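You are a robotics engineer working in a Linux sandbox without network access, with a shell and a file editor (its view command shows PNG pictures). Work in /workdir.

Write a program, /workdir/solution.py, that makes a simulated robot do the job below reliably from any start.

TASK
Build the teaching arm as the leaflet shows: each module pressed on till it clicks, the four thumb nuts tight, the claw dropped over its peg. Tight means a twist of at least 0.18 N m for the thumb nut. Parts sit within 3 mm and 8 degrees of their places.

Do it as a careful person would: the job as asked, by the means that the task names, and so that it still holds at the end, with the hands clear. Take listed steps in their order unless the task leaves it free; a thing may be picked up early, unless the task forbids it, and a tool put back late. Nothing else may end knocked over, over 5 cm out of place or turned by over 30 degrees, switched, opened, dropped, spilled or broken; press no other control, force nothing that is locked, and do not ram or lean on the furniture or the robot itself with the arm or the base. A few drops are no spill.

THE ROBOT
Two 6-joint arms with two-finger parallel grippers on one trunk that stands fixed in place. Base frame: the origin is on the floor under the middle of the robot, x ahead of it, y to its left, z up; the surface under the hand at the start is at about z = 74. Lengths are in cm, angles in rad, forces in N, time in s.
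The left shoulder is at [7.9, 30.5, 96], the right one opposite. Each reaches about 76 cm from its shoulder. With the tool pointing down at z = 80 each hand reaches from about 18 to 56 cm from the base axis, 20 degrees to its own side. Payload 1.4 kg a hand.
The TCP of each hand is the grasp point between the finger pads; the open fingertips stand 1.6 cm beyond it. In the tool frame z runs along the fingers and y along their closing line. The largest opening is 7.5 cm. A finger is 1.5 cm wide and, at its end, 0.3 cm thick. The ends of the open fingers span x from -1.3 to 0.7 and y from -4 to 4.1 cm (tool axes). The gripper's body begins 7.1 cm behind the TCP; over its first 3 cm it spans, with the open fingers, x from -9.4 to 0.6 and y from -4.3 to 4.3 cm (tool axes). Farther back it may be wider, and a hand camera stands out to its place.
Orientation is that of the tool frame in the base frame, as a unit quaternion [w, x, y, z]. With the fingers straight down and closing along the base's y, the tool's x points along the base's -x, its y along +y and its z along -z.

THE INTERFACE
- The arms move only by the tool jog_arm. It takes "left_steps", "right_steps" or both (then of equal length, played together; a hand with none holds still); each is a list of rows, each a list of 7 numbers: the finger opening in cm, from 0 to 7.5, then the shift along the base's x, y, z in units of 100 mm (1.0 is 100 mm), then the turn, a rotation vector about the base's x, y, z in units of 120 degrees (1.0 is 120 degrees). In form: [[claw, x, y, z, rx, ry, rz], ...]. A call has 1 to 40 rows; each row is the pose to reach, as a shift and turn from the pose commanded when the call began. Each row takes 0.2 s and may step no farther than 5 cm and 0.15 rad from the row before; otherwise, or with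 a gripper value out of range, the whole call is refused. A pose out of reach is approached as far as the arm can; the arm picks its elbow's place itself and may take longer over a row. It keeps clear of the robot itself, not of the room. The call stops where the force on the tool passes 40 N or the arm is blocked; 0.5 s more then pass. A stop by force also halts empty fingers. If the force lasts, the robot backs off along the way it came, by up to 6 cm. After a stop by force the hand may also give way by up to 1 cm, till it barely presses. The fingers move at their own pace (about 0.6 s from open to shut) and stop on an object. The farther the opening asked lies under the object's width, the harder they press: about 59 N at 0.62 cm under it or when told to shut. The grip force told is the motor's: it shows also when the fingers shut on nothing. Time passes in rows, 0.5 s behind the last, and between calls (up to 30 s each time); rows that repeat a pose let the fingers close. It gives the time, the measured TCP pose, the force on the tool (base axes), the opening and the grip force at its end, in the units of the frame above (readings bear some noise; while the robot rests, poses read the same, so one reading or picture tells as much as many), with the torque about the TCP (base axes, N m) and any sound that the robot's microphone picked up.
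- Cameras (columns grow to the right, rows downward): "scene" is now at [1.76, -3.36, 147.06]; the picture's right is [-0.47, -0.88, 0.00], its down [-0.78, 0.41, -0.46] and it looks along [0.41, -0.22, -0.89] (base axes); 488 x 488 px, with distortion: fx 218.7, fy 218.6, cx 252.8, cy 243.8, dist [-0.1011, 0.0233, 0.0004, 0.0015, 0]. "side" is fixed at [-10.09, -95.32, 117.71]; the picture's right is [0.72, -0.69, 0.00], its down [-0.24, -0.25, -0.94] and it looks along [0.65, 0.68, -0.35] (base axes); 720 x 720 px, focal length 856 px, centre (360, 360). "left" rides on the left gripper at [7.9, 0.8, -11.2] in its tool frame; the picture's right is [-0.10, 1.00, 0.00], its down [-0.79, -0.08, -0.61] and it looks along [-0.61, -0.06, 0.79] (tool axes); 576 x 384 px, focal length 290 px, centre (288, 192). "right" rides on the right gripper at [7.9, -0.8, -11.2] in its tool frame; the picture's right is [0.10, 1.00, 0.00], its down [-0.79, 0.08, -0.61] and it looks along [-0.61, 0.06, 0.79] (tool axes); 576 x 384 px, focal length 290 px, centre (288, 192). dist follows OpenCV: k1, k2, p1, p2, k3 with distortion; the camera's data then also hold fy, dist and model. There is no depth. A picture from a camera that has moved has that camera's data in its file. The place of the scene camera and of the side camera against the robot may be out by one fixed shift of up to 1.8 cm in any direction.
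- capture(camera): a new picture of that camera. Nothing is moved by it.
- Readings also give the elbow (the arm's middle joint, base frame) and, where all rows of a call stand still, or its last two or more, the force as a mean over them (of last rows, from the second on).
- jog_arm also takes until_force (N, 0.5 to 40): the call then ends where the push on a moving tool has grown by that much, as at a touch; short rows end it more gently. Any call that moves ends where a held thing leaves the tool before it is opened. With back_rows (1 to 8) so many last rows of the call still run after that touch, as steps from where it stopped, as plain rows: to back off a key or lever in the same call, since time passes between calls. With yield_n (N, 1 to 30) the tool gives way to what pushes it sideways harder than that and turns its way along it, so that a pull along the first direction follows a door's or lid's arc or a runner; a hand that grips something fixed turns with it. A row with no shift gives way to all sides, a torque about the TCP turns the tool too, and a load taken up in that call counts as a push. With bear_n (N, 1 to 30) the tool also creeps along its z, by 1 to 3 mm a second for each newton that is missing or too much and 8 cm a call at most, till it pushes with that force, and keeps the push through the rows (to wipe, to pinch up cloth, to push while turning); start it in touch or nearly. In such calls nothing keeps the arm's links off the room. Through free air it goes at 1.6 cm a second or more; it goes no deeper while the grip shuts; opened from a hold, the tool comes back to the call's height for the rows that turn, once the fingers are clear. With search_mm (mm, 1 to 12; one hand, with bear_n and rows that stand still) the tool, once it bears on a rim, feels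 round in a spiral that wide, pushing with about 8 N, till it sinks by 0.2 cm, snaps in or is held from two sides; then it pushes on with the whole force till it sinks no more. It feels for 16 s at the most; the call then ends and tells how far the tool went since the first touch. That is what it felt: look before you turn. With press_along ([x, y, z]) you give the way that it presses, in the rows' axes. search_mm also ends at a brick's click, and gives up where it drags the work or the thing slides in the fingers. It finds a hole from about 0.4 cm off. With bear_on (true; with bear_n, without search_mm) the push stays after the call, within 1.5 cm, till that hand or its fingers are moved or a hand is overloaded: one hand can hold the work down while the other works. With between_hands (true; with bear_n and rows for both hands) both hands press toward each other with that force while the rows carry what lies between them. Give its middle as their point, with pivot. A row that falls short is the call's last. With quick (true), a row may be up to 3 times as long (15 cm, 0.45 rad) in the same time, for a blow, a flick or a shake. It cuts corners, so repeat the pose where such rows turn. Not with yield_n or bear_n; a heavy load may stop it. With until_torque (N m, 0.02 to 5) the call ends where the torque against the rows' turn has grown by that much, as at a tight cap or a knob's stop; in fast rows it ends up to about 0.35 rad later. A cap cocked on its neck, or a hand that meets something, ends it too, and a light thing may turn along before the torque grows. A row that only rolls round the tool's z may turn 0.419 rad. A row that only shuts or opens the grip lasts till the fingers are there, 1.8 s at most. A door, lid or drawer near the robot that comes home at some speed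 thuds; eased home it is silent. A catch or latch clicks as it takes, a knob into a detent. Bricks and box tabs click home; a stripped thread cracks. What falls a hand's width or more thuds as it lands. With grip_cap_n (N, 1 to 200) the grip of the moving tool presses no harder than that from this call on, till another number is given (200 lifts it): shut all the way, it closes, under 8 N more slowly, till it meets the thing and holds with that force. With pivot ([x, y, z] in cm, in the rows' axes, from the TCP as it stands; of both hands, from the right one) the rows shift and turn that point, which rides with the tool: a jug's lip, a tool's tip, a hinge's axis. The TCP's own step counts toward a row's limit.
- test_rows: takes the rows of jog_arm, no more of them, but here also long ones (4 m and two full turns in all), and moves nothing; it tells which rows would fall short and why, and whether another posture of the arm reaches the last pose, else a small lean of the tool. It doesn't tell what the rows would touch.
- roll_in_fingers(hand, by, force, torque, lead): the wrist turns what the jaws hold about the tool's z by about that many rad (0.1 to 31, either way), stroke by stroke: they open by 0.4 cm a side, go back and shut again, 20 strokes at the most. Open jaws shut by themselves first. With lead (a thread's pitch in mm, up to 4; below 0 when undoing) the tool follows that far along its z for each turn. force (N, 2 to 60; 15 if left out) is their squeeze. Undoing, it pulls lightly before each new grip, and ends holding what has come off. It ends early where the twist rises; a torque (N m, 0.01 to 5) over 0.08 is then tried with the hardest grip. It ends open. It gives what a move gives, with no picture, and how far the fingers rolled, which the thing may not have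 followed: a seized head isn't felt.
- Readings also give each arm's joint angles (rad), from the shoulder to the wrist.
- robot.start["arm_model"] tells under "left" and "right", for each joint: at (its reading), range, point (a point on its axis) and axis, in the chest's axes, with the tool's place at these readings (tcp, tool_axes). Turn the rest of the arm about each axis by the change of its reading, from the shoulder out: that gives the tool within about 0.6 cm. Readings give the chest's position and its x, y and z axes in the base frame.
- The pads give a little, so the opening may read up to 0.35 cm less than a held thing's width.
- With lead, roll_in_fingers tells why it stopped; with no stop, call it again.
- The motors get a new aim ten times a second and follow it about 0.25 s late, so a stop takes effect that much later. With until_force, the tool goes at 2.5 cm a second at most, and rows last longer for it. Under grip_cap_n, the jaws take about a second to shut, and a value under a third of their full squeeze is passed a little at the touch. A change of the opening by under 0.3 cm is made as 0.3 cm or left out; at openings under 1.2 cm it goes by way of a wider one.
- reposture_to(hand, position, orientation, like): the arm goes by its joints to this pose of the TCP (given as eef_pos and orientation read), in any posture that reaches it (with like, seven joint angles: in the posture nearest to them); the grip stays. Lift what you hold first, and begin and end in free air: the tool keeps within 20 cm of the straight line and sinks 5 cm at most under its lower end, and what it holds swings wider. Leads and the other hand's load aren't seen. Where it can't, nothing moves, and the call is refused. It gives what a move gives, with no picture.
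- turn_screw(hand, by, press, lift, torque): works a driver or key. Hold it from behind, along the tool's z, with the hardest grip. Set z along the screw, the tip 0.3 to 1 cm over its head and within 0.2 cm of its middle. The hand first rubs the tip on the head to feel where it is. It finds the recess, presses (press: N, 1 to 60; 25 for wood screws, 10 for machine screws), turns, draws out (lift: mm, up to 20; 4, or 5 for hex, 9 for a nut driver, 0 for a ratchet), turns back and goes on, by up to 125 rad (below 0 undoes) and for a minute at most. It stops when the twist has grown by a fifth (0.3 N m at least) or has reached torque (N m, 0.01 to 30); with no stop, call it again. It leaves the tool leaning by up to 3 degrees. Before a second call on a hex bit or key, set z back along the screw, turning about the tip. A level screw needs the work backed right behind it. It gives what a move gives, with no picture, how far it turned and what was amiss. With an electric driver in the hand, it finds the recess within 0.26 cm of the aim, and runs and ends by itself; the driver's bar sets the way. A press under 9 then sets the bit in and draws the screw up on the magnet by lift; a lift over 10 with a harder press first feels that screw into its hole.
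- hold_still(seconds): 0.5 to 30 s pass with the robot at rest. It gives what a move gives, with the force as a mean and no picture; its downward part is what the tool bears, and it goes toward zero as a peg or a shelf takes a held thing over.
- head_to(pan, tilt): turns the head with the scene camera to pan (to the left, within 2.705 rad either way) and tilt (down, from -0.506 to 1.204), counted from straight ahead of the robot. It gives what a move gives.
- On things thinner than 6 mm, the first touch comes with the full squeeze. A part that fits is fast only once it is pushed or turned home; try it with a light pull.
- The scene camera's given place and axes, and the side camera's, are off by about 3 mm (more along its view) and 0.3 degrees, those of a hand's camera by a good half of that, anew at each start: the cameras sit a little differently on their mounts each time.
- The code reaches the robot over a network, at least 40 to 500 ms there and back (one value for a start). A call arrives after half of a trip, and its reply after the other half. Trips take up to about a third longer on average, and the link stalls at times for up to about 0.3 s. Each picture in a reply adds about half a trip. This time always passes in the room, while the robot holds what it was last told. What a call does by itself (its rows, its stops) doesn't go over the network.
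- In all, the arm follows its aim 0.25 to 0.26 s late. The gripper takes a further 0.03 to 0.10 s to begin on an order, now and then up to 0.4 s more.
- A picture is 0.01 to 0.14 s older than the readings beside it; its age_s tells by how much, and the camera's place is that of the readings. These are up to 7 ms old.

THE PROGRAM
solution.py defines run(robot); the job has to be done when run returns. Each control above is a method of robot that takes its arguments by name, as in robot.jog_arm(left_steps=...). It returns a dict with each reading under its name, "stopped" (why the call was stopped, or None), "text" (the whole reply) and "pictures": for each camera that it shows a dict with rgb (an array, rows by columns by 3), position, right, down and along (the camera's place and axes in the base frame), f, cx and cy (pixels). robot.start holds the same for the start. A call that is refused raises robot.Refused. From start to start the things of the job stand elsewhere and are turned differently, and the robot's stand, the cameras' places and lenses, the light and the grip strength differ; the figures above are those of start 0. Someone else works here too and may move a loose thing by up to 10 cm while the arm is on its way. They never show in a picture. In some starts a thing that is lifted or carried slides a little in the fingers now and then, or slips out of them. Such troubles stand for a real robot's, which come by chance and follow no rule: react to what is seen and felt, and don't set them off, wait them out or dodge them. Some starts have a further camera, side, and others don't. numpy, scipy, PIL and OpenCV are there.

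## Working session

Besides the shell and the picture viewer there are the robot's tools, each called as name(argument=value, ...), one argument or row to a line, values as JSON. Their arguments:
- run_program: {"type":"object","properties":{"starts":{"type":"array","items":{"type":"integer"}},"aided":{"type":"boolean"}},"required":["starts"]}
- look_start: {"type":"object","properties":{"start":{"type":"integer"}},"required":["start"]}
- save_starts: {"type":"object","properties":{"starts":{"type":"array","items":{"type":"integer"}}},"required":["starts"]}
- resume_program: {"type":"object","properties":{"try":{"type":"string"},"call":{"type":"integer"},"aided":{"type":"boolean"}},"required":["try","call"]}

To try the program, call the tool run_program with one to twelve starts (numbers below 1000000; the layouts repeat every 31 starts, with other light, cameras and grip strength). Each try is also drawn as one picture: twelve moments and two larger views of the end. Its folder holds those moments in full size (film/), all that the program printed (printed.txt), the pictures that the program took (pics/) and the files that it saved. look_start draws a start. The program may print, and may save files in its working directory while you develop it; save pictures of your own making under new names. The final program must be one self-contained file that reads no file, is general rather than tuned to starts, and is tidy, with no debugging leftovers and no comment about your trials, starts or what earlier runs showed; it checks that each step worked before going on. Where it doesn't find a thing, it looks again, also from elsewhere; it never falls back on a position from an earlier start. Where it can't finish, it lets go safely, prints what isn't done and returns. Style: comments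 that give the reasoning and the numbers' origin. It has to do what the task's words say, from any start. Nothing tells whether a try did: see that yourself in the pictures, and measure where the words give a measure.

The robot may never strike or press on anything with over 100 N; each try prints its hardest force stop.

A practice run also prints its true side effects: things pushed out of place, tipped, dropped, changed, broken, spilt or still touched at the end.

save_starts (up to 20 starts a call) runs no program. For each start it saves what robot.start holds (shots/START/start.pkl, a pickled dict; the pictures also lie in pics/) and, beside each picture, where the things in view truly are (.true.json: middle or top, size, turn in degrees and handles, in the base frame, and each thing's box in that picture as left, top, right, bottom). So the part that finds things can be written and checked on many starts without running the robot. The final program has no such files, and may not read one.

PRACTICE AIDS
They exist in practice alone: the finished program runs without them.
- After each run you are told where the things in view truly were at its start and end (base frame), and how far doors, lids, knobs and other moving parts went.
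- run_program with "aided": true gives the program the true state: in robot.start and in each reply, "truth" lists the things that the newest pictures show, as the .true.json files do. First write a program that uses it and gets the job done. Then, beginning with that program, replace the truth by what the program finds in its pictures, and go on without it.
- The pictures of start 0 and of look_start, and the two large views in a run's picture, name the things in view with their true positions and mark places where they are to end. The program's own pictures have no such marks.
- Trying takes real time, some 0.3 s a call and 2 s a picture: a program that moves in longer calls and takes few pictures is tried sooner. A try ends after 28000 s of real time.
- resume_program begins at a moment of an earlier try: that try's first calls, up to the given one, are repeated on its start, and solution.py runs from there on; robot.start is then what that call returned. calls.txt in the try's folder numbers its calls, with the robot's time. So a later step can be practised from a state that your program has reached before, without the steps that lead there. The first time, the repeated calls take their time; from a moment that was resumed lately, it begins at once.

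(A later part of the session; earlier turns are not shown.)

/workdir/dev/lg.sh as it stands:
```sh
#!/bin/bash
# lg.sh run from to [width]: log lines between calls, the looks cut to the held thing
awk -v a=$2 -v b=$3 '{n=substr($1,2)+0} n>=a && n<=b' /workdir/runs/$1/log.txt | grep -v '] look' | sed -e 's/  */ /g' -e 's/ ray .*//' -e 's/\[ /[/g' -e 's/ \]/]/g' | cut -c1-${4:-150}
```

run_program(
  starts=[249,252,254,257,259,261,264,265,268,271,275,278],
)

```text
start 249: the program ran to its end; ended at 1401 s after 769 calls; force stops 0; side effects: none; picture: runs/036_start249/film.png
truly, at the start (base frame, cm): arm base middle [51.8, -12.6, 77.2], turned -80.0 degrees; battery pack middle [44.2, -31.9, 74.9], turned -84.0 degrees; spacer middle [51.6, 29.0, 76.7], turned -95.0 degrees; spacer middle [51.1, 24.1, 76.7], turned -95.0 degrees; spacer middle [50.6, 19.1, 76.7], turned -95.0 degrees; spacer middle [50.2, 14.1, 76.7], turned -95.0 degrees; deck plate middle [72.3, 11.4, 75.7], turned -119.0 degrees; claw middle [68.5, -45.8, 75.1], turned -79.0 degrees; control board middle [49.6, -32.8, 75.2], turned -87.0 degrees; radio module middle [41.3, -46.8, 75.0], turned -68.0 degrees; base servo middle [60.5, 8.6, 76.6], turned -76.0 degrees; thumb nut middle [46.0, 29.6, 75.4], turned -95.0 degrees; thumb nut middle [45.5, 24.6, 75.4], turned -95.0 degrees; thumb nut middle [45.1, 19.6, 75.4], turned -95.0 degrees; thumb nut middle [44.6, 14.6, 75.4], turned -95.0 degrees; turret disc middle [60.6, -29.0, 75.1], turned -90.0 degrees
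truly, at the end (base frame, cm): arm base middle [51.6, -12.5, 77.2], turned -80.0 degrees; battery pack middle [49.1, -19.8, 76.3], turned -81.0 degrees; spacer middle [48.2, -13.4, 77.3], turned -140.0 degrees; spacer middle [46.6, -4.5, 77.3], turned -125.0 degrees; spacer middle [55.3, -12.1, 77.3], turned -125.0 degrees; spacer middle [53.7, -3.3, 77.3], turned -110.0 degrees; deck plate middle [50.9, -8.4, 79.5], turned -80.0 degrees; claw middle [52.4, -18.1, 94.7], turned -82.0 degrees; control board middle [55.8, -18.7, 76.6], turned -80.0 degrees; radio module middle [56.0, -20.0, 78.1], turned -80.0 degrees; base servo middle [50.9, -8.3, 78.1], turned -80.0 degrees; thumb nut middle [48.1, -13.4, 80.4], turned -135.0 degrees; thumb nut middle [46.6, -4.5, 80.4], turned -132.0 degrees; thumb nut middle [55.2, -12.2, 80.4], turned -133.0 degrees; thumb nut middle [53.7, -3.3, 80.4], turned -118.0 degrees; turret disc middle [50.9, -8.3, 81.0], turned -80.0 degrees
elbow: it lies elsewhere than thought
The teaching arm is built.

start 252: the program ran to its end; ended at 1583 s after 804 calls; force stops 0; side effects: none; picture: runs/036_start252/film.png
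truly, at the start (base frame, cm): arm base middle [54.5, -4.2, 77.2], turned -87.0 degrees; battery pack middle [44.0, -23.5, 74.9], turned -69.0 degrees; spacer middle [43.6, 35.4, 76.7], turned -90.0 degrees; spacer middle [43.5, 30.4, 76.7], turned -90.0 degrees; spacer middle [43.5, 25.4, 76.7], turned -90.0 degrees; spacer middle [43.5, 20.4, 76.7], turned -90.0 degrees; deck plate middle [60.6, 16.5, 75.7], turned -85.0 degrees; claw middle [72.5, -33.8, 75.1], turned -72.0 degrees; control board middle [44.1, -31.9, 75.2], turned -72.0 degrees; radio module middle [41.3, -46.9, 75.0], turned -53.0 degrees; base servo middle [43.4, 10.8, 76.6], turned -95.0 degrees; thumb nut middle [38.0, 35.4, 75.4], turned -90.0 degrees; thumb nut middle [37.9, 30.4, 75.4], turned -90.0 degrees; thumb nut middle [37.9, 25.4, 75.4], turned -90.0 degrees; thumb nut middle [37.9, 20.4, 75.4], turned -90.0 degrees; turret disc middle [56.0, -20.6, 75.1], turned -70.0 degrees
truly, at the end (base frame, cm): arm base middle [54.5, -4.3, 77.2], turned -88.0 degrees; battery pack middle [50.9, -11.2, 76.3], turned -88.0 degrees; spacer middle [50.9, -4.7, 77.3], turned -133.0 degrees; spacer middle [50.6, 4.3, 77.3], turned -118.0 degrees; spacer middle [58.1, -4.5, 77.3], turned -103.0 degrees; spacer middle [57.8, 4.5, 77.3], turned -103.0 degrees; deck plate middle [54.3, -0.1, 79.5], turned -89.0 degrees; claw middle [54.4, -9.9, 94.7], turned -90.0 degrees; control board middle [57.7, -11.0, 76.6], turned -88.0 degrees; radio module middle [57.7, -12.4, 78.1], turned -89.0 degrees; base servo middle [54.3, -0.1, 78.1], turned -88.0 degrees; thumb nut middle [50.9, -4.7, 80.4], turned -130.0 degrees; thumb nut middle [50.6, 4.3, 80.4], turned -127.0 degrees; thumb nut middle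 [58.1, -4.5, 80.4], turned -131.0 degrees; thumb nut middle [57.8, 4.5, 80.4], turned -95.0 degrees; turret disc middle [54.3, -0.1, 81.0], turned -87.0 degrees
The teaching arm is built.

start 254: the program ran to its end; ended at 1483 s after 778 calls; force stops 0; side effects: none; picture: runs/036_start254/film.png
truly, at the start (base frame, cm): arm base middle [52.9, -0.3, 77.2], turned -100.0 degrees; battery pack middle [48.8, -18.6, 74.9], turned -88.0 degrees; spacer middle [48.5, 41.6, 76.7], turned -79.0 degrees; spacer middle [49.5, 36.7, 76.7], turned -79.0 degrees; spacer middle [50.5, 31.8, 76.7], turned -79.0 degrees; spacer middle [51.4, 26.9, 76.7], turned -79.0 degrees; deck plate middle [68.4, 21.9, 75.7], turned -62.0 degrees; claw middle [64.9, -38.3, 75.1], turned -82.0 degrees; control board middle [46.5, -31.7, 75.2], turned -77.0 degrees; radio module middle [53.3, -34.4, 75.0], turned -121.0 degrees; base servo middle [42.1, 16.7, 76.6], turned -82.0 degrees; thumb nut middle [43.0, 40.5, 75.4], turned -79.0 degrees; thumb nut middle [44.0, 35.6, 75.4], turned -79.0 degrees; thumb nut middle [45.0, 30.7, 75.4], turned -79.0 degrees; thumb nut middle [45.9, 25.8, 75.4], turned -79.0 degrees; turret disc middle [56.0, -19.4, 75.1], turned -92.0 degrees
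truly, at the end (base frame, cm): arm base middle [52.9, -0.2, 77.2], turned -100.0 degrees; battery pack middle [47.9, -6.4, 76.3], turned -100.0 degrees; spacer middle [49.3, 0.1, 77.3], turned -130.0 degrees; spacer middle [50.7, 9.0, 77.3], turned -115.0 degrees; spacer middle [56.3, -1.1, 77.3], turned -100.0 degrees; spacer middle [57.9, 7.7, 77.3], turned -100.0 degrees; deck plate middle [53.6, 3.8, 79.5], turned -100.0 degrees; claw middle [51.8, -5.8, 94.7], turned -101.0 degrees; control board middle [54.7, -7.5, 76.6], turned -99.0 degrees; radio module middle [54.4, -8.8, 78.1], turned -99.0 degrees; base servo middle [53.6, 3.9, 78.1], turned -100.0 degrees; thumb nut middle [49.3, 0.1, 80.4], turned -123.0 degrees; thumb nut middle [50.8, 8.9, 80.4], turned -104.0 degrees; thumb nut middle [56.4, -1.1, 80.4], turned -137.0 degrees; thumb nut middle [57.9, 7.7, 80.4], turned -88.0 degrees; turret disc middle [53.6, 3.9, 81.0], turned -101.0 degrees
battery: stopped in row 6 (right hand): the held thing left the tool; the commanded pose is now the measured one
The teaching arm is built.

start 257: the program ran to its end; ended at 1603 s after 765 calls; force stops 0; side effects: none; picture: runs/036_start257/film.png
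truly, at the start (base frame, cm): arm base middle [51.3, -7.3, 77.2], turned -108.0 degrees; battery pack middle [43.9, -25.6, 74.9], turned -84.0 degrees; spacer middle [47.7, 33.8, 76.7], turned -78.0 degrees; spacer middle [48.8, 28.9, 76.7], turned -78.0 degrees; spacer middle [49.9, 24.0, 76.7], turned -78.0 degrees; spacer middle [51.0, 19.1, 76.7], turned -78.0 degrees; deck plate middle [62.0, 16.2, 75.7], turned -88.0 degrees; claw middle [69.3, -39.8, 75.1], turned -75.0 degrees; control board middle [46.6, -35.9, 75.2], turned -75.0 degrees; radio module middle [45.4, -42.2, 75.0], turned -60.0 degrees; base servo middle [43.2, 11.1, 76.6], turned -64.0 degrees; thumb nut middle [42.3, 32.6, 75.4], turned -78.0 degrees; thumb nut middle [43.3, 27.7, 75.4], turned -78.0 degrees; thumb nut middle [44.4, 22.8, 75.4], turned -78.0 degrees; thumb nut middle [45.5, 17.9, 75.4], turned -78.0 degrees; turret disc middle [55.1, -25.0, 75.1], turned -101.0 degrees
truly, at the end (base frame, cm): arm base middle [51.3, -7.2, 77.2], turned -108.0 degrees; battery pack middle [45.6, -12.4, 76.3], turned -108.0 degrees; spacer middle [47.8, -6.4, 77.3], turned -122.0 degrees; spacer middle [50.6, 2.2, 77.3], turned -108.0 degrees; spacer middle [54.6, -8.6, 77.3], turned -109.0 degrees; spacer middle [57.4, 0.0, 77.3], turned -93.0 degrees; deck plate middle [52.5, -3.2, 79.5], turned -108.0 degrees; claw middle [49.5, -12.5, 94.7], turned -109.0 degrees; control board middle [52.0, -14.6, 76.6], turned -108.0 degrees; radio module middle [51.6, -15.9, 78.1], turned -108.0 degrees; base servo middle [52.6, -3.2, 78.1], turned -108.0 degrees; thumb nut middle [47.8, -6.3, 80.4], turned -114.0 degrees; thumb nut middle [50.5, 2.2, 80.4], turned -99.0 degrees; thumb nut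 middle [54.6, -8.6, 80.4], turned -99.0 degrees; thumb nut middle [57.4, 0.0, 80.4], turned -98.0 degrees; turret disc middle [52.6, -3.2, 81.0], turned -109.0 degrees
The teaching arm is built.

start 259: the program ran to its end; ended at 2450 s after 1038 calls; force stops 0; side effects: none; picture: runs/036_start259/film.png
truly, at the start (base frame, cm): arm base middle [48.8, -27.8, 77.2], turned -86.0 degrees; battery pack middle [43.7, -46.8, 74.9], turned -59.0 degrees; spacer middle [45.1, 16.8, 76.7], turned -68.0 degrees; spacer middle [46.9, 12.2, 76.7], turned -68.0 degrees; spacer middle [48.8, 7.5, 76.7], turned -68.0 degrees; spacer middle [50.6, 2.9, 76.7], turned -68.0 degrees; deck plate middle [60.8, -1.4, 75.7], turned -89.0 degrees; claw middle [62.1, -61.7, 75.1], turned -96.0 degrees; control board middle [34.2, -53.4, 75.2], turned -118.0 degrees; radio module middle [58.0, -52.9, 75.0], turned -65.0 degrees; base servo middle [33.9, -20.6, 76.6], turned -78.0 degrees; thumb nut middle [39.9, 14.8, 75.4], turned -68.0 degrees; thumb nut middle [41.7, 10.1, 75.4], turned -68.0 degrees; thumb nut middle [43.6, 5.5, 75.4], turned -68.0 degrees; thumb nut middle [45.4, 0.8, 75.4], turned -68.0 degrees; turret disc middle [54.2, -44.1, 75.1], turned -93.0 degrees
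truly, at the end (base frame, cm): arm base middle [48.8, -27.7, 77.2], turned -86.0 degrees; battery pack middle [45.5, -34.8, 76.3], turned -86.0 degrees; spacer middle [45.3, -28.3, 77.3], turned -116.0 degrees; spacer middle [44.7, -19.2, 77.3], turned -102.0 degrees; spacer middle [52.4, -27.8, 77.3], turned -101.0 degrees; spacer middle [51.9, -18.8, 77.3], turned -102.0 degrees; deck plate middle [48.5, -23.5, 79.5], turned -86.0 degrees; claw middle [62.1, -61.7, 75.1], turned -96.0 degrees; control board middle [52.3, -34.3, 76.6], turned -86.0 degrees; radio module middle [52.3, -35.7, 78.1], turned -87.0 degrees; base servo middle [48.6, -23.5, 78.1], turned -86.0 degrees; thumb nut middle [45.3, -28.2, 80.4], turned -125.0 degrees; thumb nut middle [44.7, -19.3, 80.4], turned -108.0 degrees; thumb nut middle [52.4, -27.8, 80.4], turned -106.0 degrees; thumb nut middle [51.9, -18.8, 80.4], turned -106.0 degrees; turret disc middle [48.6, -23.5, 81.0], turned -88.0 degrees
nut 1: stopped in row 11 (right hand): the held thing left the tool; the commanded pose is now the measured one
shoulder: stopped in row 6 (right hand): the held thing left the tool; the commanded pose is now the measured one
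shoulder: stopped in row 29 (right hand): the held thing left the tool; the commanded pose is now the measured one
head: it lies toppled over
head: it lies toppled over
head: the head is not to be seen
head: the head is not where it was
head: the head is not to be seen
Not done: head, claw

start 261: the program ran to its end; ended at 1371 s after 745 calls; force stops 1, the hardest at 46 N; side effects: none; picture: runs/036_start261/film.png
truly, at the start (base frame, cm): arm base middle [51.8, 3.5, 77.2], turned -90.0 degrees; battery pack middle [38.0, -11.1, 74.9], turned -79.0 degrees; spacer middle [44.3, 43.7, 76.7], turned -108.0 degrees; spacer middle [42.7, 39.0, 76.7], turned -108.0 degrees; spacer middle [41.2, 34.2, 76.7], turned -108.0 degrees; spacer middle [39.6, 29.5, 76.7], turned -108.0 degrees; deck plate middle [56.5, 23.1, 75.7], turned -105.0 degrees; claw middle [62.3, -27.6, 75.1], turned -93.0 degrees; control board middle [42.8, -20.3, 75.2], turned -87.0 degrees; radio module middle [35.7, -28.7, 75.0], turned -60.0 degrees; base servo middle [39.3, 11.6, 76.6], turned -62.0 degrees; thumb nut middle [39.0, 45.5, 75.4], turned -108.0 degrees; thumb nut middle [37.4, 40.8, 75.4], turned -108.0 degrees; thumb nut middle [35.9, 36.0, 75.4], turned -108.0 degrees; thumb nut middle [34.3, 31.3, 75.4], turned -108.0 degrees; turret disc middle [51.5, -19.0, 75.1], turned -80.0 degrees
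truly, at the end (base frame, cm): arm base middle [51.8, 3.6, 77.2], turned -90.0 degrees; battery pack middle [48.0, -3.1, 76.3], turned -90.0 degrees; spacer middle [48.2, 3.4, 77.3], turned -164.0 degrees; spacer middle [48.3, 12.3, 77.3], turned -135.0 degrees; spacer middle [55.5, 3.3, 77.3], turned -150.0 degrees; spacer middle [55.4, 12.4, 77.3], turned -120.0 degrees; deck plate middle [51.8, 7.8, 79.5], turned -90.0 degrees; claw middle [51.8, -2.0, 94.7], turned -90.0 degrees; control board middle [54.8, -3.2, 76.6], turned -90.0 degrees; radio module middle [54.8, -4.6, 78.1], turned -90.0 degrees; base servo middle [51.8, 7.8, 78.1], turned -90.0 degrees; thumb nut middle [48.2, 3.3, 80.4], turned -157.0 degrees; thumb nut middle [48.2, 12.3, 80.4], turned -155.0 degrees; thumb nut middle [55.4, 3.3, 80.4], turned -139.0 degrees; thumb nut middle [55.4, 12.3, 80.4], turned -140.0 degrees; turret disc middle [51.8, 7.8, 81.0], turned -89.0 degrees
servo: stopped in row 4 (left hand): the force on the tool passed its limit at 46 N (the readings are from after the stop); the commanded pose is now the measured one
The teaching arm is built.

start 264: the program ran to its end; ended at 1552 s after 873 calls; force stops 0; side effects: none; picture: runs/036_start264/film.png
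truly, at the start (base frame, cm): arm base middle [58.8, -0.5, 77.2], turned -90.0 degrees; battery pack middle [44.0, -9.1, 74.9], turned -94.0 degrees; spacer middle [53.9, 36.6, 76.7], turned -113.0 degrees; spacer middle [52.0, 32.0, 76.7], turned -113.0 degrees; spacer middle [50.0, 27.4, 76.7], turned -113.0 degrees; spacer middle [48.1, 22.8, 76.7], turned -113.0 degrees; deck plate middle [64.0, 22.2, 75.7], turned -87.0 degrees; claw middle [68.1, -32.1, 75.1], turned -105.0 degrees; control board middle [37.6, -22.0, 75.2], turned -135.0 degrees; radio module middle [52.7, -40.8, 75.0], turned -65.0 degrees; base servo middle [41.3, 13.9, 76.6], turned -82.0 degrees; thumb nut middle [48.8, 38.8, 75.4], turned -113.0 degrees; thumb nut middle [46.8, 34.2, 75.4], turned -113.0 degrees; thumb nut middle [44.9, 29.6, 75.4], turned -113.0 degrees; thumb nut middle [42.9, 25.0, 75.4], turned -113.0 degrees; turret disc middle [54.7, -18.9, 75.1], turned -70.0 degrees
truly, at the end (base frame, cm): arm base middle [58.7, -0.4, 77.2], turned -90.0 degrees; battery pack middle [55.0, -7.1, 76.3], turned -90.0 degrees; spacer middle [55.1, -0.7, 77.3], turned -149.0 degrees; spacer middle [55.1, 8.3, 77.3], turned -150.0 degrees; spacer middle [62.3, -0.7, 77.3], turned -135.0 degrees; spacer middle [62.3, 8.3, 77.3], turned -120.0 degrees; deck plate middle [58.7, 3.8, 79.5], turned -90.0 degrees; claw middle [58.5, -6.0, 94.7], turned -91.0 degrees; control board middle [61.7, -7.2, 76.6], turned -90.0 degrees; radio module middle [61.7, -8.6, 78.1], turned -90.0 degrees; base servo middle [58.7, 3.8, 78.1], turned -90.0 degrees; thumb nut middle [55.1, -0.7, 80.4], turned -139.0 degrees; thumb nut middle [55.1, 8.3, 80.4], turned -143.0 degrees; thumb nut middle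 [62.3, -0.7, 80.4], turned -133.0 degrees; thumb nut middle [62.3, 8.3, 80.4], turned -125.0 degrees; turret disc middle [58.7, 3.8, 81.0], turned -89.0 degrees
battery: it lies elsewhere than thought
The teaching arm is built.

start 265: the program ran to its end; ended at 1658 s after 810 calls; force stops 0; side effects: none; picture: runs/036_start265/film.png
truly, at the start (base frame, cm): arm base middle [55.6, -2.7, 77.2], turned -87.0 degrees; battery pack middle [41.6, -12.6, 74.9], turned -53.0 degrees; spacer middle [49.2, 40.5, 76.7], turned -85.0 degrees; spacer middle [49.6, 35.5, 76.7], turned -85.0 degrees; spacer middle [50.0, 30.5, 76.7], turned -85.0 degrees; spacer middle [50.4, 25.5, 76.7], turned -85.0 degrees; deck plate middle [60.5, 18.9, 75.7], turned -107.0 degrees; claw middle [67.5, -33.3, 75.1], turned -86.0 degrees; control board middle [47.0, -21.0, 75.2], turned -69.0 degrees; radio module middle [44.1, -27.2, 75.0], turned -116.0 degrees; base servo middle [45.1, 8.4, 76.6], turned -83.0 degrees; thumb nut middle [43.6, 40.0, 75.4], turned -85.0 degrees; thumb nut middle [44.0, 35.1, 75.4], turned -85.0 degrees; thumb nut middle [44.4, 30.1, 75.4], turned -85.0 degrees; thumb nut middle [44.8, 25.1, 75.4], turned -85.0 degrees; turret disc middle [57.3, -19.6, 75.1], turned -98.0 degrees
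truly, at the end (base frame, cm): arm base middle [55.5, -2.6, 77.2], turned -87.0 degrees; battery pack middle [52.1, -9.5, 76.3], turned -87.0 degrees; spacer middle [52.0, -3.1, 77.3], turned -147.0 degrees; spacer middle [51.5, 6.0, 77.3], turned -117.0 degrees; spacer middle [59.2, -2.8, 77.3], turned -119.0 degrees; spacer middle [58.7, 6.3, 77.3], turned -102.0 degrees; deck plate middle [55.4, 1.6, 79.5], turned -88.0 degrees; claw middle [67.5, -33.3, 75.1], turned -86.0 degrees; control board middle [58.9, -9.2, 76.6], turned -88.0 degrees; radio module middle [58.9, -10.6, 78.1], turned -88.0 degrees; base servo middle [55.3, 1.6, 78.1], turned -87.0 degrees; thumb nut middle [52.0, -3.1, 80.4], turned -111.0 degrees; thumb nut middle [51.5, 5.9, 80.4], turned -109.0 degrees; thumb nut middle [59.1, -2.7, 80.4], turned -127.0 degrees; thumb nut middle [58.7, 6.3, 80.4], turned -93.0 degrees; turret disc middle [55.3, 1.6, 81.0], turned -87.0 degrees
board: it lies elsewhere than thought
nut 4: stopped in row 4 (left hand): the held thing left the tool; the commanded pose is now the measured one
upper: stopped in row 8 (right hand): the held thing left the tool; the commanded pose is now the measured one
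upper: the upper is not where it was
upper: the upper is not where it was
upper: the upper is not where it was
upper: the upper is not where it was
Not done: upper, elbow, forearm, head, claw

start 268: the program ran to its end; ended at 426 s after 214 calls; force stops 0; side effects: none; picture: runs/036_start268/film.png
truly, at the start (base frame, cm): arm base middle [51.9, -4.7, 77.2], turned -82.0 degrees; battery pack middle [41.8, -27.1, 74.9], turned -90.0 degrees; spacer middle [48.1, 37.2, 76.7], turned -76.0 degrees; spacer middle [49.3, 32.4, 76.7], turned -76.0 degrees; spacer middle [50.5, 27.5, 76.7], turned -76.0 degrees; spacer middle [51.6, 22.6, 76.7], turned -76.0 degrees; deck plate middle [62.8, 16.1, 75.7], turned -90.0 degrees; claw middle [64.7, -39.3, 75.1], turned -88.0 degrees; control board middle [43.8, -37.1, 75.2], turned -124.0 degrees; radio module middle [55.5, -36.6, 75.0], turned -66.0 degrees; base servo middle [51.9, 12.0, 76.6], turned -95.0 degrees; thumb nut middle [42.7, 35.9, 75.4], turned -76.0 degrees; thumb nut middle [43.8, 31.0, 75.4], turned -76.0 degrees; thumb nut middle [45.0, 26.2, 75.4], turned -76.0 degrees; thumb nut middle [46.2, 21.3, 75.4], turned -76.0 degrees; turret disc middle [50.8, -22.4, 75.1], turned -99.0 degrees
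truly, at the end (base frame, cm): arm base middle [51.9, -4.7, 77.2], turned -82.0 degrees; battery pack middle [49.1, -11.9, 76.3], turned -82.0 degrees; spacer middle [48.3, -5.5, 77.3], turned -126.0 degrees; spacer middle [47.0, 3.5, 77.3], turned -111.0 degrees; spacer middle [55.5, -4.4, 77.3], turned -112.0 degrees; spacer middle [54.1, 4.5, 77.3], turned -97.0 degrees; deck plate middle [61.2, 14.9, 75.7], turned -107.0 degrees; claw middle [64.7, -39.3, 75.1], turned -88.0 degrees; control board middle [55.8, -10.9, 76.6], turned -81.0 degrees; radio module middle [56.1, -12.3, 78.1], turned -81.0 degrees; base servo middle [51.3, -0.5, 78.1], turned -82.0 degrees; thumb nut middle [42.8, 35.9, 75.4], turned -77.0 degrees; thumb nut middle [44.0, 31.0, 75.4], turned -77.0 degrees; thumb nut middle [45.1, 26.2, 75.4], turned -77.0 degrees; thumb nut middle [46.3, 21.3, 75.4], turned -77.0 degrees; turret disc middle [50.8, -22.4, 75.1], turned -99.0 degrees
battery: the battery is not where it was
deck: stopped in row 6 (left hand): the held thing left the tool; the commanded pose is now the measured one
deck: the deck is not where it was
deck: the deck is not where it was
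deck: the deck is not where it was
deck: the deck is not where it was
Not done: deck, nut 1, nut 2, nut 3, nut 4, disc, shoulder, upper, elbow, forearm, head, claw

start 271: the program ran to its end; ended at 1902 s after 1066 calls; force stops 0; side effects: none; picture: runs/036_start271/film.png
truly, at the start (base frame, cm): arm base middle [58.3, -4.3, 77.2], turned -92.0 degrees; battery pack middle [43.6, -19.8, 74.9], turned -81.0 degrees; spacer middle [55.6, 35.7, 76.7], turned -94.0 degrees; spacer middle [55.3, 30.7, 76.7], turned -94.0 degrees; spacer middle [54.9, 25.7, 76.7], turned -94.0 degrees; spacer middle [54.5, 20.7, 76.7], turned -94.0 degrees; deck plate middle [71.8, 17.6, 75.7], turned -85.0 degrees; claw middle [65.7, -40.1, 75.1], turned -109.0 degrees; control board middle [41.9, -29.7, 75.2], turned -58.0 degrees; radio module middle [49.8, -44.0, 75.0], turned -79.0 degrees; base servo middle [47.3, 4.5, 76.6], turned -110.0 degrees; thumb nut middle [50.0, 36.1, 75.4], turned -94.0 degrees; thumb nut middle [49.7, 31.1, 75.4], turned -94.0 degrees; thumb nut middle [49.3, 26.1, 75.4], turned -94.0 degrees; thumb nut middle [49.0, 21.1, 75.4], turned -94.0 degrees; turret disc middle [59.5, -25.7, 75.1], turned -68.0 degrees
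truly, at the end (base frame, cm): arm base middle [57.8, -4.0, 77.2], turned -91.0 degrees; battery pack middle [53.9, -10.7, 76.3], turned -91.0 degrees; spacer middle [54.2, -4.3, 77.3], turned -120.0 degrees; spacer middle [54.3, 4.8, 77.3], turned -121.0 degrees; spacer middle [61.3, -4.4, 77.3], turned -147.0 degrees; spacer middle [61.5, 4.6, 77.3], turned -107.0 degrees; deck plate middle [57.8, 0.2, 79.5], turned -91.0 degrees; claw middle [57.6, -9.7, 94.7], turned -92.0 degrees; control board middle [60.7, -10.9, 76.6], turned -91.0 degrees; radio module middle [60.7, -12.3, 78.1], turned -91.0 degrees; base servo middle [57.8, 0.2, 78.1], turned -91.0 degrees; thumb nut middle [54.2, -4.3, 80.4], turned -147.0 degrees; thumb nut middle [54.3, 4.7, 80.4], turned -129.0 degrees; thumb nut middle [61.4, -4.4, 80.4], turned 170.0 degrees; thumb nut middle [61.5, 4.6, 80.4], turned -98.0 degrees; turret disc middle [57.8, 0.2, 81.0], turned -91.0 degrees
board: the board is not where it was
nut 1: stopped in row 4 (left hand): the held thing left the tool; the commanded pose is now the measured one
nut 2: stopped in row 8 (left hand): the held thing left the tool; the commanded pose is now the measured one
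nut 2: the nut 2 is not where it was
nut 2: it is upside down
nut 4: stopped in row 1 (right hand): the held thing left the tool; the commanded pose is now the measured one
The teaching arm is built.

start 275: the program ran to its end; ended at 1311 s after 757 calls; force stops 0; side effects: none; picture: runs/036_start275/film.png
truly, at the start (base frame, cm): arm base middle [50.9, 4.4, 77.2], turned -88.0 degrees; battery pack middle [43.9, -14.9, 74.9], turned -79.0 degrees; spacer middle [49.0, 43.7, 76.7], turned -94.0 degrees; spacer middle [48.7, 38.7, 76.7], turned -94.0 degrees; spacer middle [48.3, 33.7, 76.7], turned -94.0 degrees; spacer middle [48.0, 28.8, 76.7], turned -94.0 degrees; deck plate middle [58.0, 28.0, 75.7], turned -89.0 degrees; claw middle [65.8, -29.8, 75.1], turned -95.0 degrees; control board middle [33.2, -17.0, 75.2], turned -95.0 degrees; radio module middle [35.3, -25.3, 75.0], turned -109.0 degrees; base servo middle [36.7, 11.5, 76.6], turned -84.0 degrees; thumb nut middle [43.4, 44.1, 75.4], turned -94.0 degrees; thumb nut middle [43.1, 39.1, 75.4], turned -94.0 degrees; thumb nut middle [42.8, 34.1, 75.4], turned -94.0 degrees; thumb nut middle [42.4, 29.1, 75.4], turned -94.0 degrees; turret disc middle [56.4, -14.0, 75.1], turned -111.0 degrees
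truly, at the end (base frame, cm): arm base middle [51.0, 4.4, 77.2], turned -88.0 degrees; battery pack middle [47.5, -2.5, 76.3], turned -88.0 degrees; spacer middle [47.4, 4.0, 77.3], turned -133.0 degrees; spacer middle [47.1, 13.0, 77.3], turned -132.0 degrees; spacer middle [54.6, 4.3, 77.3], turned -132.0 degrees; spacer middle [54.3, 13.3, 77.3], turned -103.0 degrees; deck plate middle [50.9, 8.6, 79.5], turned -88.0 degrees; claw middle [50.9, -1.2, 94.7], turned -90.0 degrees; control board middle [54.2, -2.3, 76.6], turned -88.0 degrees; radio module middle [54.3, -3.7, 78.1], turned -88.0 degrees; base servo middle [50.8, 8.6, 78.1], turned -88.0 degrees; thumb nut middle [47.4, 4.0, 80.4], turned -157.0 degrees; thumb nut middle [47.1, 13.0, 80.4], turned -122.0 degrees; thumb nut middle [54.6, 4.3, 80.4], turned -126.0 degrees; thumb nut middle [54.3, 13.3, 80.4], turned -110.0 degrees; turret disc middle [50.8, 8.6, 81.0], turned -88.0 degrees
battery: it lies elsewhere than thought
battery: it lies elsewhere than thought
The teaching arm is built.

start 278: the program ran to its end; ended at 1855 s after 1047 calls; force stops 0; side effects: none; picture: runs/036_start278/film.png
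truly, at the start (base frame, cm): arm base middle [54.8, -0.1, 77.2], turned -102.0 degrees; battery pack middle [38.9, -8.7, 74.9], turned -56.0 degrees; spacer middle [41.6, 41.5, 76.7], turned -55.0 degrees; spacer middle [44.5, 37.5, 76.7], turned -55.0 degrees; spacer middle [47.4, 33.4, 76.7], turned -55.0 degrees; spacer middle [50.3, 29.3, 76.7], turned -55.0 degrees; deck plate middle [60.9, 21.6, 75.7], turned -86.0 degrees; claw middle [70.7, -26.5, 75.1], turned -94.0 degrees; control board middle [40.4, -33.1, 75.2], turned -84.0 degrees; radio module middle [47.0, -40.3, 75.0], turned -75.0 degrees; base servo middle [36.6, 10.2, 76.6], turned -90.0 degrees; thumb nut middle [37.0, 38.3, 75.4], turned -55.0 degrees; thumb nut middle [39.9, 34.2, 75.4], turned -55.0 degrees; thumb nut middle [42.8, 30.1, 75.4], turned -55.0 degrees; thumb nut middle [45.7, 26.1, 75.4], turned -55.0 degrees; turret disc middle [51.5, -19.2, 75.1], turned -98.0 degrees
truly, at the end (base frame, cm): arm base middle [54.7, 0.1, 77.2], turned -103.0 degrees; battery pack middle [49.4, -5.7, 76.3], turned -103.0 degrees; spacer middle [51.1, 0.6, 77.3], turned -102.0 degrees; spacer middle [53.1, 9.4, 77.3], turned -88.0 degrees; spacer middle [58.1, -1.0, 77.3], turned -86.0 degrees; spacer middle [60.1, 7.8, 77.3], turned -87.0 degrees; deck plate middle [55.6, 4.2, 79.5], turned -103.0 degrees; claw middle [53.4, -5.4, 94.7], turned -102.0 degrees; control board middle [56.1, -7.2, 76.6], turned -102.0 degrees; radio module middle [55.8, -8.6, 78.1], turned -102.0 degrees; base servo middle [55.6, 4.2, 78.1], turned -103.0 degrees; thumb nut middle [51.1, 0.6, 80.4], turned -123.0 degrees; thumb nut middle [53.1, 9.4, 80.4], turned -84.0 degrees; thumb nut middle [58.1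, -1.0, 80.4], turned -100.0 degrees; thumb nut middle [60.1, 7.8, 80.4], turned -62.0 degrees; turret disc middle [55.6, 4.2, 81.0], turned -102.0 degrees
battery: it lies elsewhere than thought
deck: it does not go home
The teaching arm is built.
```

```bash
cd /workdir; grep -n "=====\|SETBACK" runs/036_start268/log.txt | tail -12 | cut -c1-170; bash dev/lg.sh 036_start268 178 214 170
```

```text
173:[146 272s] ===== spacer 3 left 75 10 cost 0.0 3.8 2.8
193:[163 305s] ===== spacer 4 left 90 25 cost 0.2 3.8 2.8
219:[186 347s] ===== deck left 90 15 cost 0.6 4.6 3.6
228:[194 363s] SETBACK deck stopped in row 6 (left hand): the held thing left the tool; the commanded pose is now the measured one | fit:2535 set_on:2510 bring:2257 trave
239:[199 370s] ===== deck left 90 25 cost 1.9 4.6 3.6
246:[201 378s] SETBACK deck the deck is not where it was | fit:2535 set_on:2506 pick:2354 confirm:1181
251:[203 383s] ===== deck left 90 25 cost 2.1 4.6 3.6
258:[205 393s] SETBACK deck the deck is not where it was | fit:2535 set_on:2506 pick:2354 confirm:1181
263:[207 398s] ===== deck left 90 35 cost 1.7 4.6 3.6
270:[209 404s] SETBACK deck the deck is not where it was | fit:2535 set_on:2506 pick:2354 confirm:1181
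275:[211 409s] ===== deck left 90 40 cost 2.0 4.6 3.6
282:[213 419s] SETBACK deck the deck is not where it was | fit:2535 set_on:2506 pick:2354 confirm:1181
[178 333s] see enter T (0.04 0.27 5.07|0.9 0.4 0.2) F [-5.9 4.9 6.3] aim [0. 0.]
[180 335s] see enter F (0.25 0.10 5.52|0.1 -0.1 -0.1) F [-6.2 4.6 -0.6] aim [0. 0.]
[182 339s] see enter T (-0.05 -0.07 4.58|0.0 0.1 -0.1) F [-0.3 -0.2 1.7] aim [0. 0.]
[183 342s] push 2 [0.7 0.3 3.9] 0 (-0.08 0.00 -0.05|-0.3 0.0 0.1)
[184 342s] see push T (-0.02 -0.02 -0.03|0.2 -0.3 0.1) F [0.7 0.3 3.9] aim [-0.03 -0.05]
[186 347s] released (-0.00 0.00 -0.02|0.1 0.1 0.0) 0.65 clicks 0
[186 347s] ===== deck left 90 15 cost 0.6 4.6 3.6
[188 352s] approach (1.11 0.09 -5.11|0.9 0.4 0.5) moved (-0.01 -0.00 -0.00|-0.0 0.0 0.0)
[190 355s] approach (0.54 0.04 -2.16|0.2 0.2 -0.1) moved (-0.02 0.00 -0.00|-0.0 0.0 0.0)
[191 358s] gripped 2.12 59.7 [-9.6 1.3 2.] (-0.04 -0.04 0.10|-0.1 -0.3 -0.2)
[193 359s] lifted (-0.01 0.00 0.07|0.0 -0.1 -0.1) 0.81 2.12
[194 363s] HEARD None stopped in row 6 (left hand): the held thing left the tool; the commanded pose is now the measured one
[194 363s] SETBACK deck stopped in row 6 (left hand): the held thing left the tool; the commanded pose is now the measured one | fit:2535 set_on:2510 bring:2257 travel:15
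[195 364s] SEEK deck [62.84 17.22 74.]
[197 366s] guess deck 0.58 [61.68 15.41 74.06] 0 -106
[197 366s] find deck [(0, 216.8)]
[197 366s] guess deck 0.58 [61.68 15.3 74.05] 0 -106
[199 370s] guess deck 0.67 [62.11 16.33 74.03] 0 -106
[199 370s] ===== deck left 90 25 cost 1.9 4.6 3.6
[201 378s] guess deck 0.37 [62.17 15.54 74.05] 0 -106
[201 378s] find deck [(0, 149.5)]
[201 378s] guess deck 0.38 [62.35 15.15 74.] 0 -107
[201 378s] SETBACK deck the deck is not where it was | fit:2535 set_on:2506 pick:2354 confirm:1181
[201 378s] SEEK deck [62.12 16.33 74.03]
[203 383s] guess deck 0.61 [61.71 15.42 74.08] 0 -106
[203 383s] ===== deck left 90 25 cost 2.1 4.6 3.6
[205 393s] guess deck 0.41 [62.08 15.51 74.1] 0 -105
[205 393s] find deck [(0, 143.3)]
[205 393s] guess deck 0.41 [62.34 15.28 74.] 0 -108
[205 393s] SETBACK deck the deck is not where it was | fit:2535 set_on:2506 pick:2354 confirm:1181
[205 393s] SEEK deck [61.71 15.43 74.08]
[207 398s] guess deck 0.64 [61.7 15.46 74.13] 0 -106
[207 398s] ===== deck left 90 35 cost 1.7 4.6 3.6
[209 404s] guess deck 0.41 [62.34 15.48 74.15] 0 -105
[209 404s] find deck [(0, 109.3)]
[209 404s] guess deck 0.42 [63.1 15.19 74.] 0 -106
[209 404s] SETBACK deck the deck is not where it was | fit:2535 set_on:2506 pick:2354 confirm:1181
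[209 404s] SEEK deck [61.7 15.47 74.13]
[211 409s] guess deck 0.66 [61.66 15.49 74.16] 0 -106
[211 409s] ===== deck left 90 40 cost 2.0 4.6 3.6
[213 419s] guess deck 0.38 [62.69 15.69 74.18] 0 -104
[213 419s] find deck [(0, 87.5)]
[213 419s] guess deck 0.36 [64.13 14.59 74.01] 0 -103
[213 419s] SETBACK deck the deck is not where it was | fit:2535 set_on:2506 pick:2354 confirm:1181
[214 426s] END ['deck', 'nut 1', 'nut 2', 'nut 3', 'nut 4', 'disc', 'shoulder', 'upper', 'elbow', 'forearm', 'head', 'claw']
[214 426s] real 694 cpu 73
```

```bash
cd /workdir/dev; python t_p.py 036_start268 197 199 201 205; cat t_p.py
```

```text
from tools import *
st,L=calls(sys.argv[1]); ims=[]
for n in sys.argv[2:]:
    ims.append(pic(L[int(n)-1])[1]['rgb'][::-1,::-1].copy())
sheet(ims,3,labels=sys.argv[2:])
```

View /workdir/v/a.png

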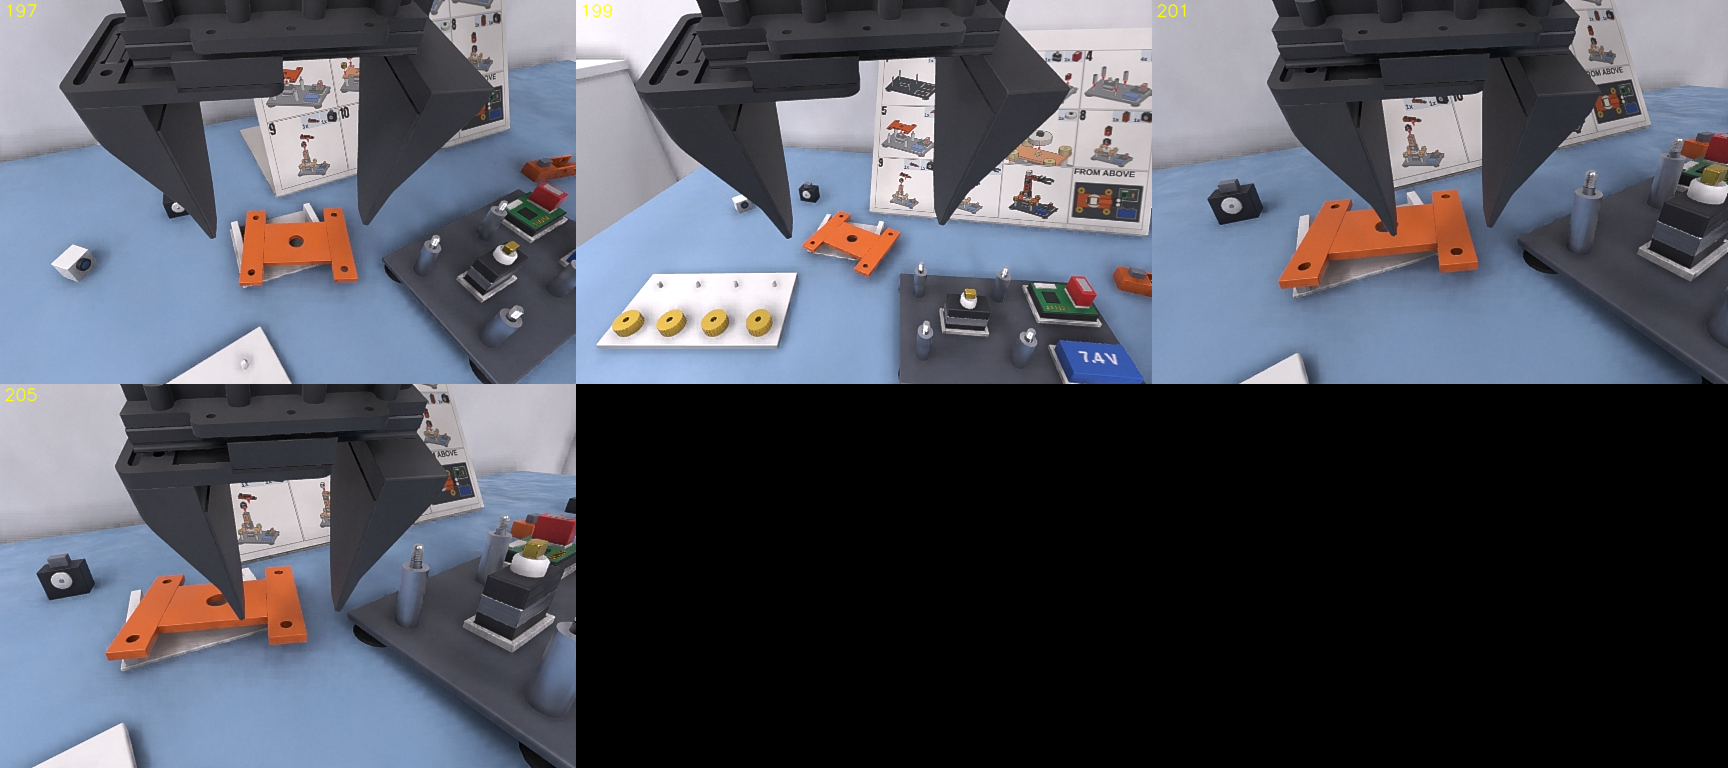

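```bash
cd /workdir; n=$(grep "===== upper" runs/036_start265/log.txt | head -1 | sed 's/\[\([0-9]*\).*/\1/'); bash dev/lg.sh 036_start265 $n 900 150 | head -90
```

```text
[733 1479s] released (0.00 -0.01 0.05|-0.1 -0.1 -0.4) 0.77 clicks 1
[733 1479s] ===== upper right 90 35 cost 0.7 5.4 4.4
[735 1485s] approach (3.65 -1.23 -5.81|0.1 0.1 -0.1) moved (-0.01 -0.00 -0.00|0.0 0.0 -0.0)
[737 1488s] approach (1.09 -0.61 -1.76|0.1 0.2 -0.6) moved (-0.02 -0.00 -0.00|-0.0 0.0 -0.0)
[738 1491s] gripped 2.88 54.0 [1. 0.9 1.4] (0.00 0.12 -0.04|0.1 -0.2 0.0)
[740 1492s] lifted (0.01 0.01 0.01|-0.0 -0.0 0.1) 0.74 2.88
[741 1496s] HEARD None stopped in row 8 (right hand): the held thing left the tool; the commanded pose is now the measured one
[741 1496s] SETBACK upper stopped in row 8 (right hand): the held thing left the tool; the commanded pose is now the measured one | fit:2535 set_on:25
[742 1497s] SEEK upper [59.53 -35.26 74.]
[744 1499s] guess upper 0.16 [57.97 -38.57 74.] 0 -105
[744 1499s] find upper [(0, 20.5), (4, 30.5), (4, 30.5), (5, 13.0)]
[744 1499s] guess upper 0.71 [54.07 -39.88 75.56] 4 -77
[750 1512s] find upper [(4, 78.5), (4, 78.5)]
[750 1512s] guess upper 0.67 [59.72 -40.42 75.68] 4 24
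[750 1512s] examined upper [59.87 -40.45 75.5] 89.4
[750 1512s] ===== righting upper 4 0
[752 1518s] approach (5.33 -0.69 -3.80|0.1 -0.3 0.9) moved (0.00 -0.01 -0.02|-0.0 0.1 0.1)
[754 1521s] approach (1.81 -0.01 -1.31|-0.2 -0.0 0.1) moved (-0.01 0.00 -0.01|0.1 -0.0 0.0)
[755 1524s] gripped 2.93 54.3 [-4.8 0.4 3.1] (-0.31 -0.07 -0.23|0.2 0.4 -0.2)
[757 1526s] lifted (-0.00 0.01 -0.03|0.0 -0.3 0.0) 0.76 2.93
[761 1539s] down -0.1 [2.6 3.2 13.4] 6.5
[763 1542s] guess upper 0.7 [32.19 -31.96 74.04] 0 31
[763 1542s] ===== stopover upper right 360 10 0 cost inf -> 0.9 [41. -19.73]
[765 1547s] approach (1.44 0.62 -6.89|0.1 -1.3 0.6) moved (-0.11 -0.02 0.01|-0.0 -0.0 -0.1)
[767 1550s] guess upper 0.6 [32. -31.92 74.06] 0 31
[767 1550s] find upper [(0, 26.9)]
[767 1550s] guess upper 0.6 [32.13 -31.91 74.05] 0 31
[767 1550s] approach (0.25 0.25 -2.07|-0.0 0.1 -0.6) moved (-0.14 0.00 0.02|0.0 -0.0 -0.1)
[768 1554s] gripped 2.94 53.7 [2.6 0. 5.8] (-0.02 -0.12 0.04|-0.0 0.2 -0.1)
[770 1556s] SLID (-0.37 -0.01 -0.24|0.7 -6.3 -0.4) 0.5089778020650624 0.5911278496377049
[770 1556s] lifted (-0.37 -0.01 -0.24|0.7 -6.3 -0.4) 0.59 2.94
[775 1573s] down -0.1 [-1.9 -2.5 16.1] 1.8
[777 1576s] ===== upper right 90 40 cost 1.0 5.4 4.4
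[779 1583s] guess upper 0.3 [42.86 -18.41 74.04] 0 -58
[779 1583s] find upper [(0, 59.2)]
[779 1583s] guess upper 0.31 [43.54 -17.93 74.] 0 -55
[779 1583s] SETBACK upper the upper is not where it was | fit:2535 set_on:2506 pick:2354 confirm:1181
[779 1583s] SEEK upper [41.03 -19.93 74.04]
[781 1590s] guess upper 0.73 [41.27 -19.75 74.05] 0 -59
[787 1601s] find upper [(0, 70.3), (5, 50.5)]
[787 1601s] guess upper 0.66 [41.14 -19.84 74.06] 0 -59
[787 1601s] examined upper [41. -19.81 74.24] 0.1
[787 1601s] ===== upper right 90 45 cost 1.2 5.4 4.4
[789 1607s] guess upper 0.49 [40.96 -19.71 74.28] 0 -58
[789 1607s] find upper [(0, 57.2)]
[789 1607s] guess upper 0.44 [43.2 -18.31 74.] 0 -56
[789 1607s] SETBACK upper the upper is not where it was | fit:2535 set_on:2506 pick:2354 confirm:1181
[789 1607s] SEEK upper [40.98 -19.8 74.26]
[791 1613s] guess upper 0.74 [41.06 -19.82 74.27] 0 -60
[797 1624s] find upper [(0, 69.4), (5, 44.7)]
[797 1624s] guess upper 0.65 [41.11 -19.83 74.07] 0 -59
[797 1624s] examined upper [40.99 -19.81 74.24] 0.1
[797 1624s] ===== upper right 90 40 cost 1.0 5.4 4.4
[799 1630s] guess upper 0.57 [41.2 -19.66 74.34] 0 -61
[799 1630s] find upper [(0, 61.2)]
[799 1630s] guess upper 0.42 [43.58 -18.32 74.] 0 -58
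[799 1630s] SETBACK upper the upper is not where it was | fit:2535 set_on:2506 pick:2354 confirm:1181
[799 1630s] SEEK upper [40.96 -19.81 74.31]
[801 1636s] guess upper 0.76 [41. -19.81 74.31] 0 -59
[807 1647s] find upper [(0, 71.2), (5, 48.1)]
[807 1647s] guess upper 0.67 [41.11 -19.81 74.06] 0 -59
[807 1647s] examined upper [40.99 -19.79 74.23] 0.2
[807 1647s] ===== upper right 90 40 cost 1.0 5.4 4.4
[809 1652s] guess upper 0.59 [41.15 -19.67 74.33] 0 -60
[809 1652s] find upper [(0, 61.0)]
[809 1652s] guess upper 0.45 [41.41 -19.42 74.15] 0 -57
[809 1652s] SETBACK upper the upper is not where it was | fit:2535 set_on:2506 pick:2354 confirm:1181
[810 1658s] END ['upper', 'elbow', 'forearm', 'head', 'claw']
[810 1658s] real 3218 cpu 160
```

```bash
cd /workdir/dev; python t_p.py 036_start265 735 744 752 763 779 787
```

```text
(no output)
```

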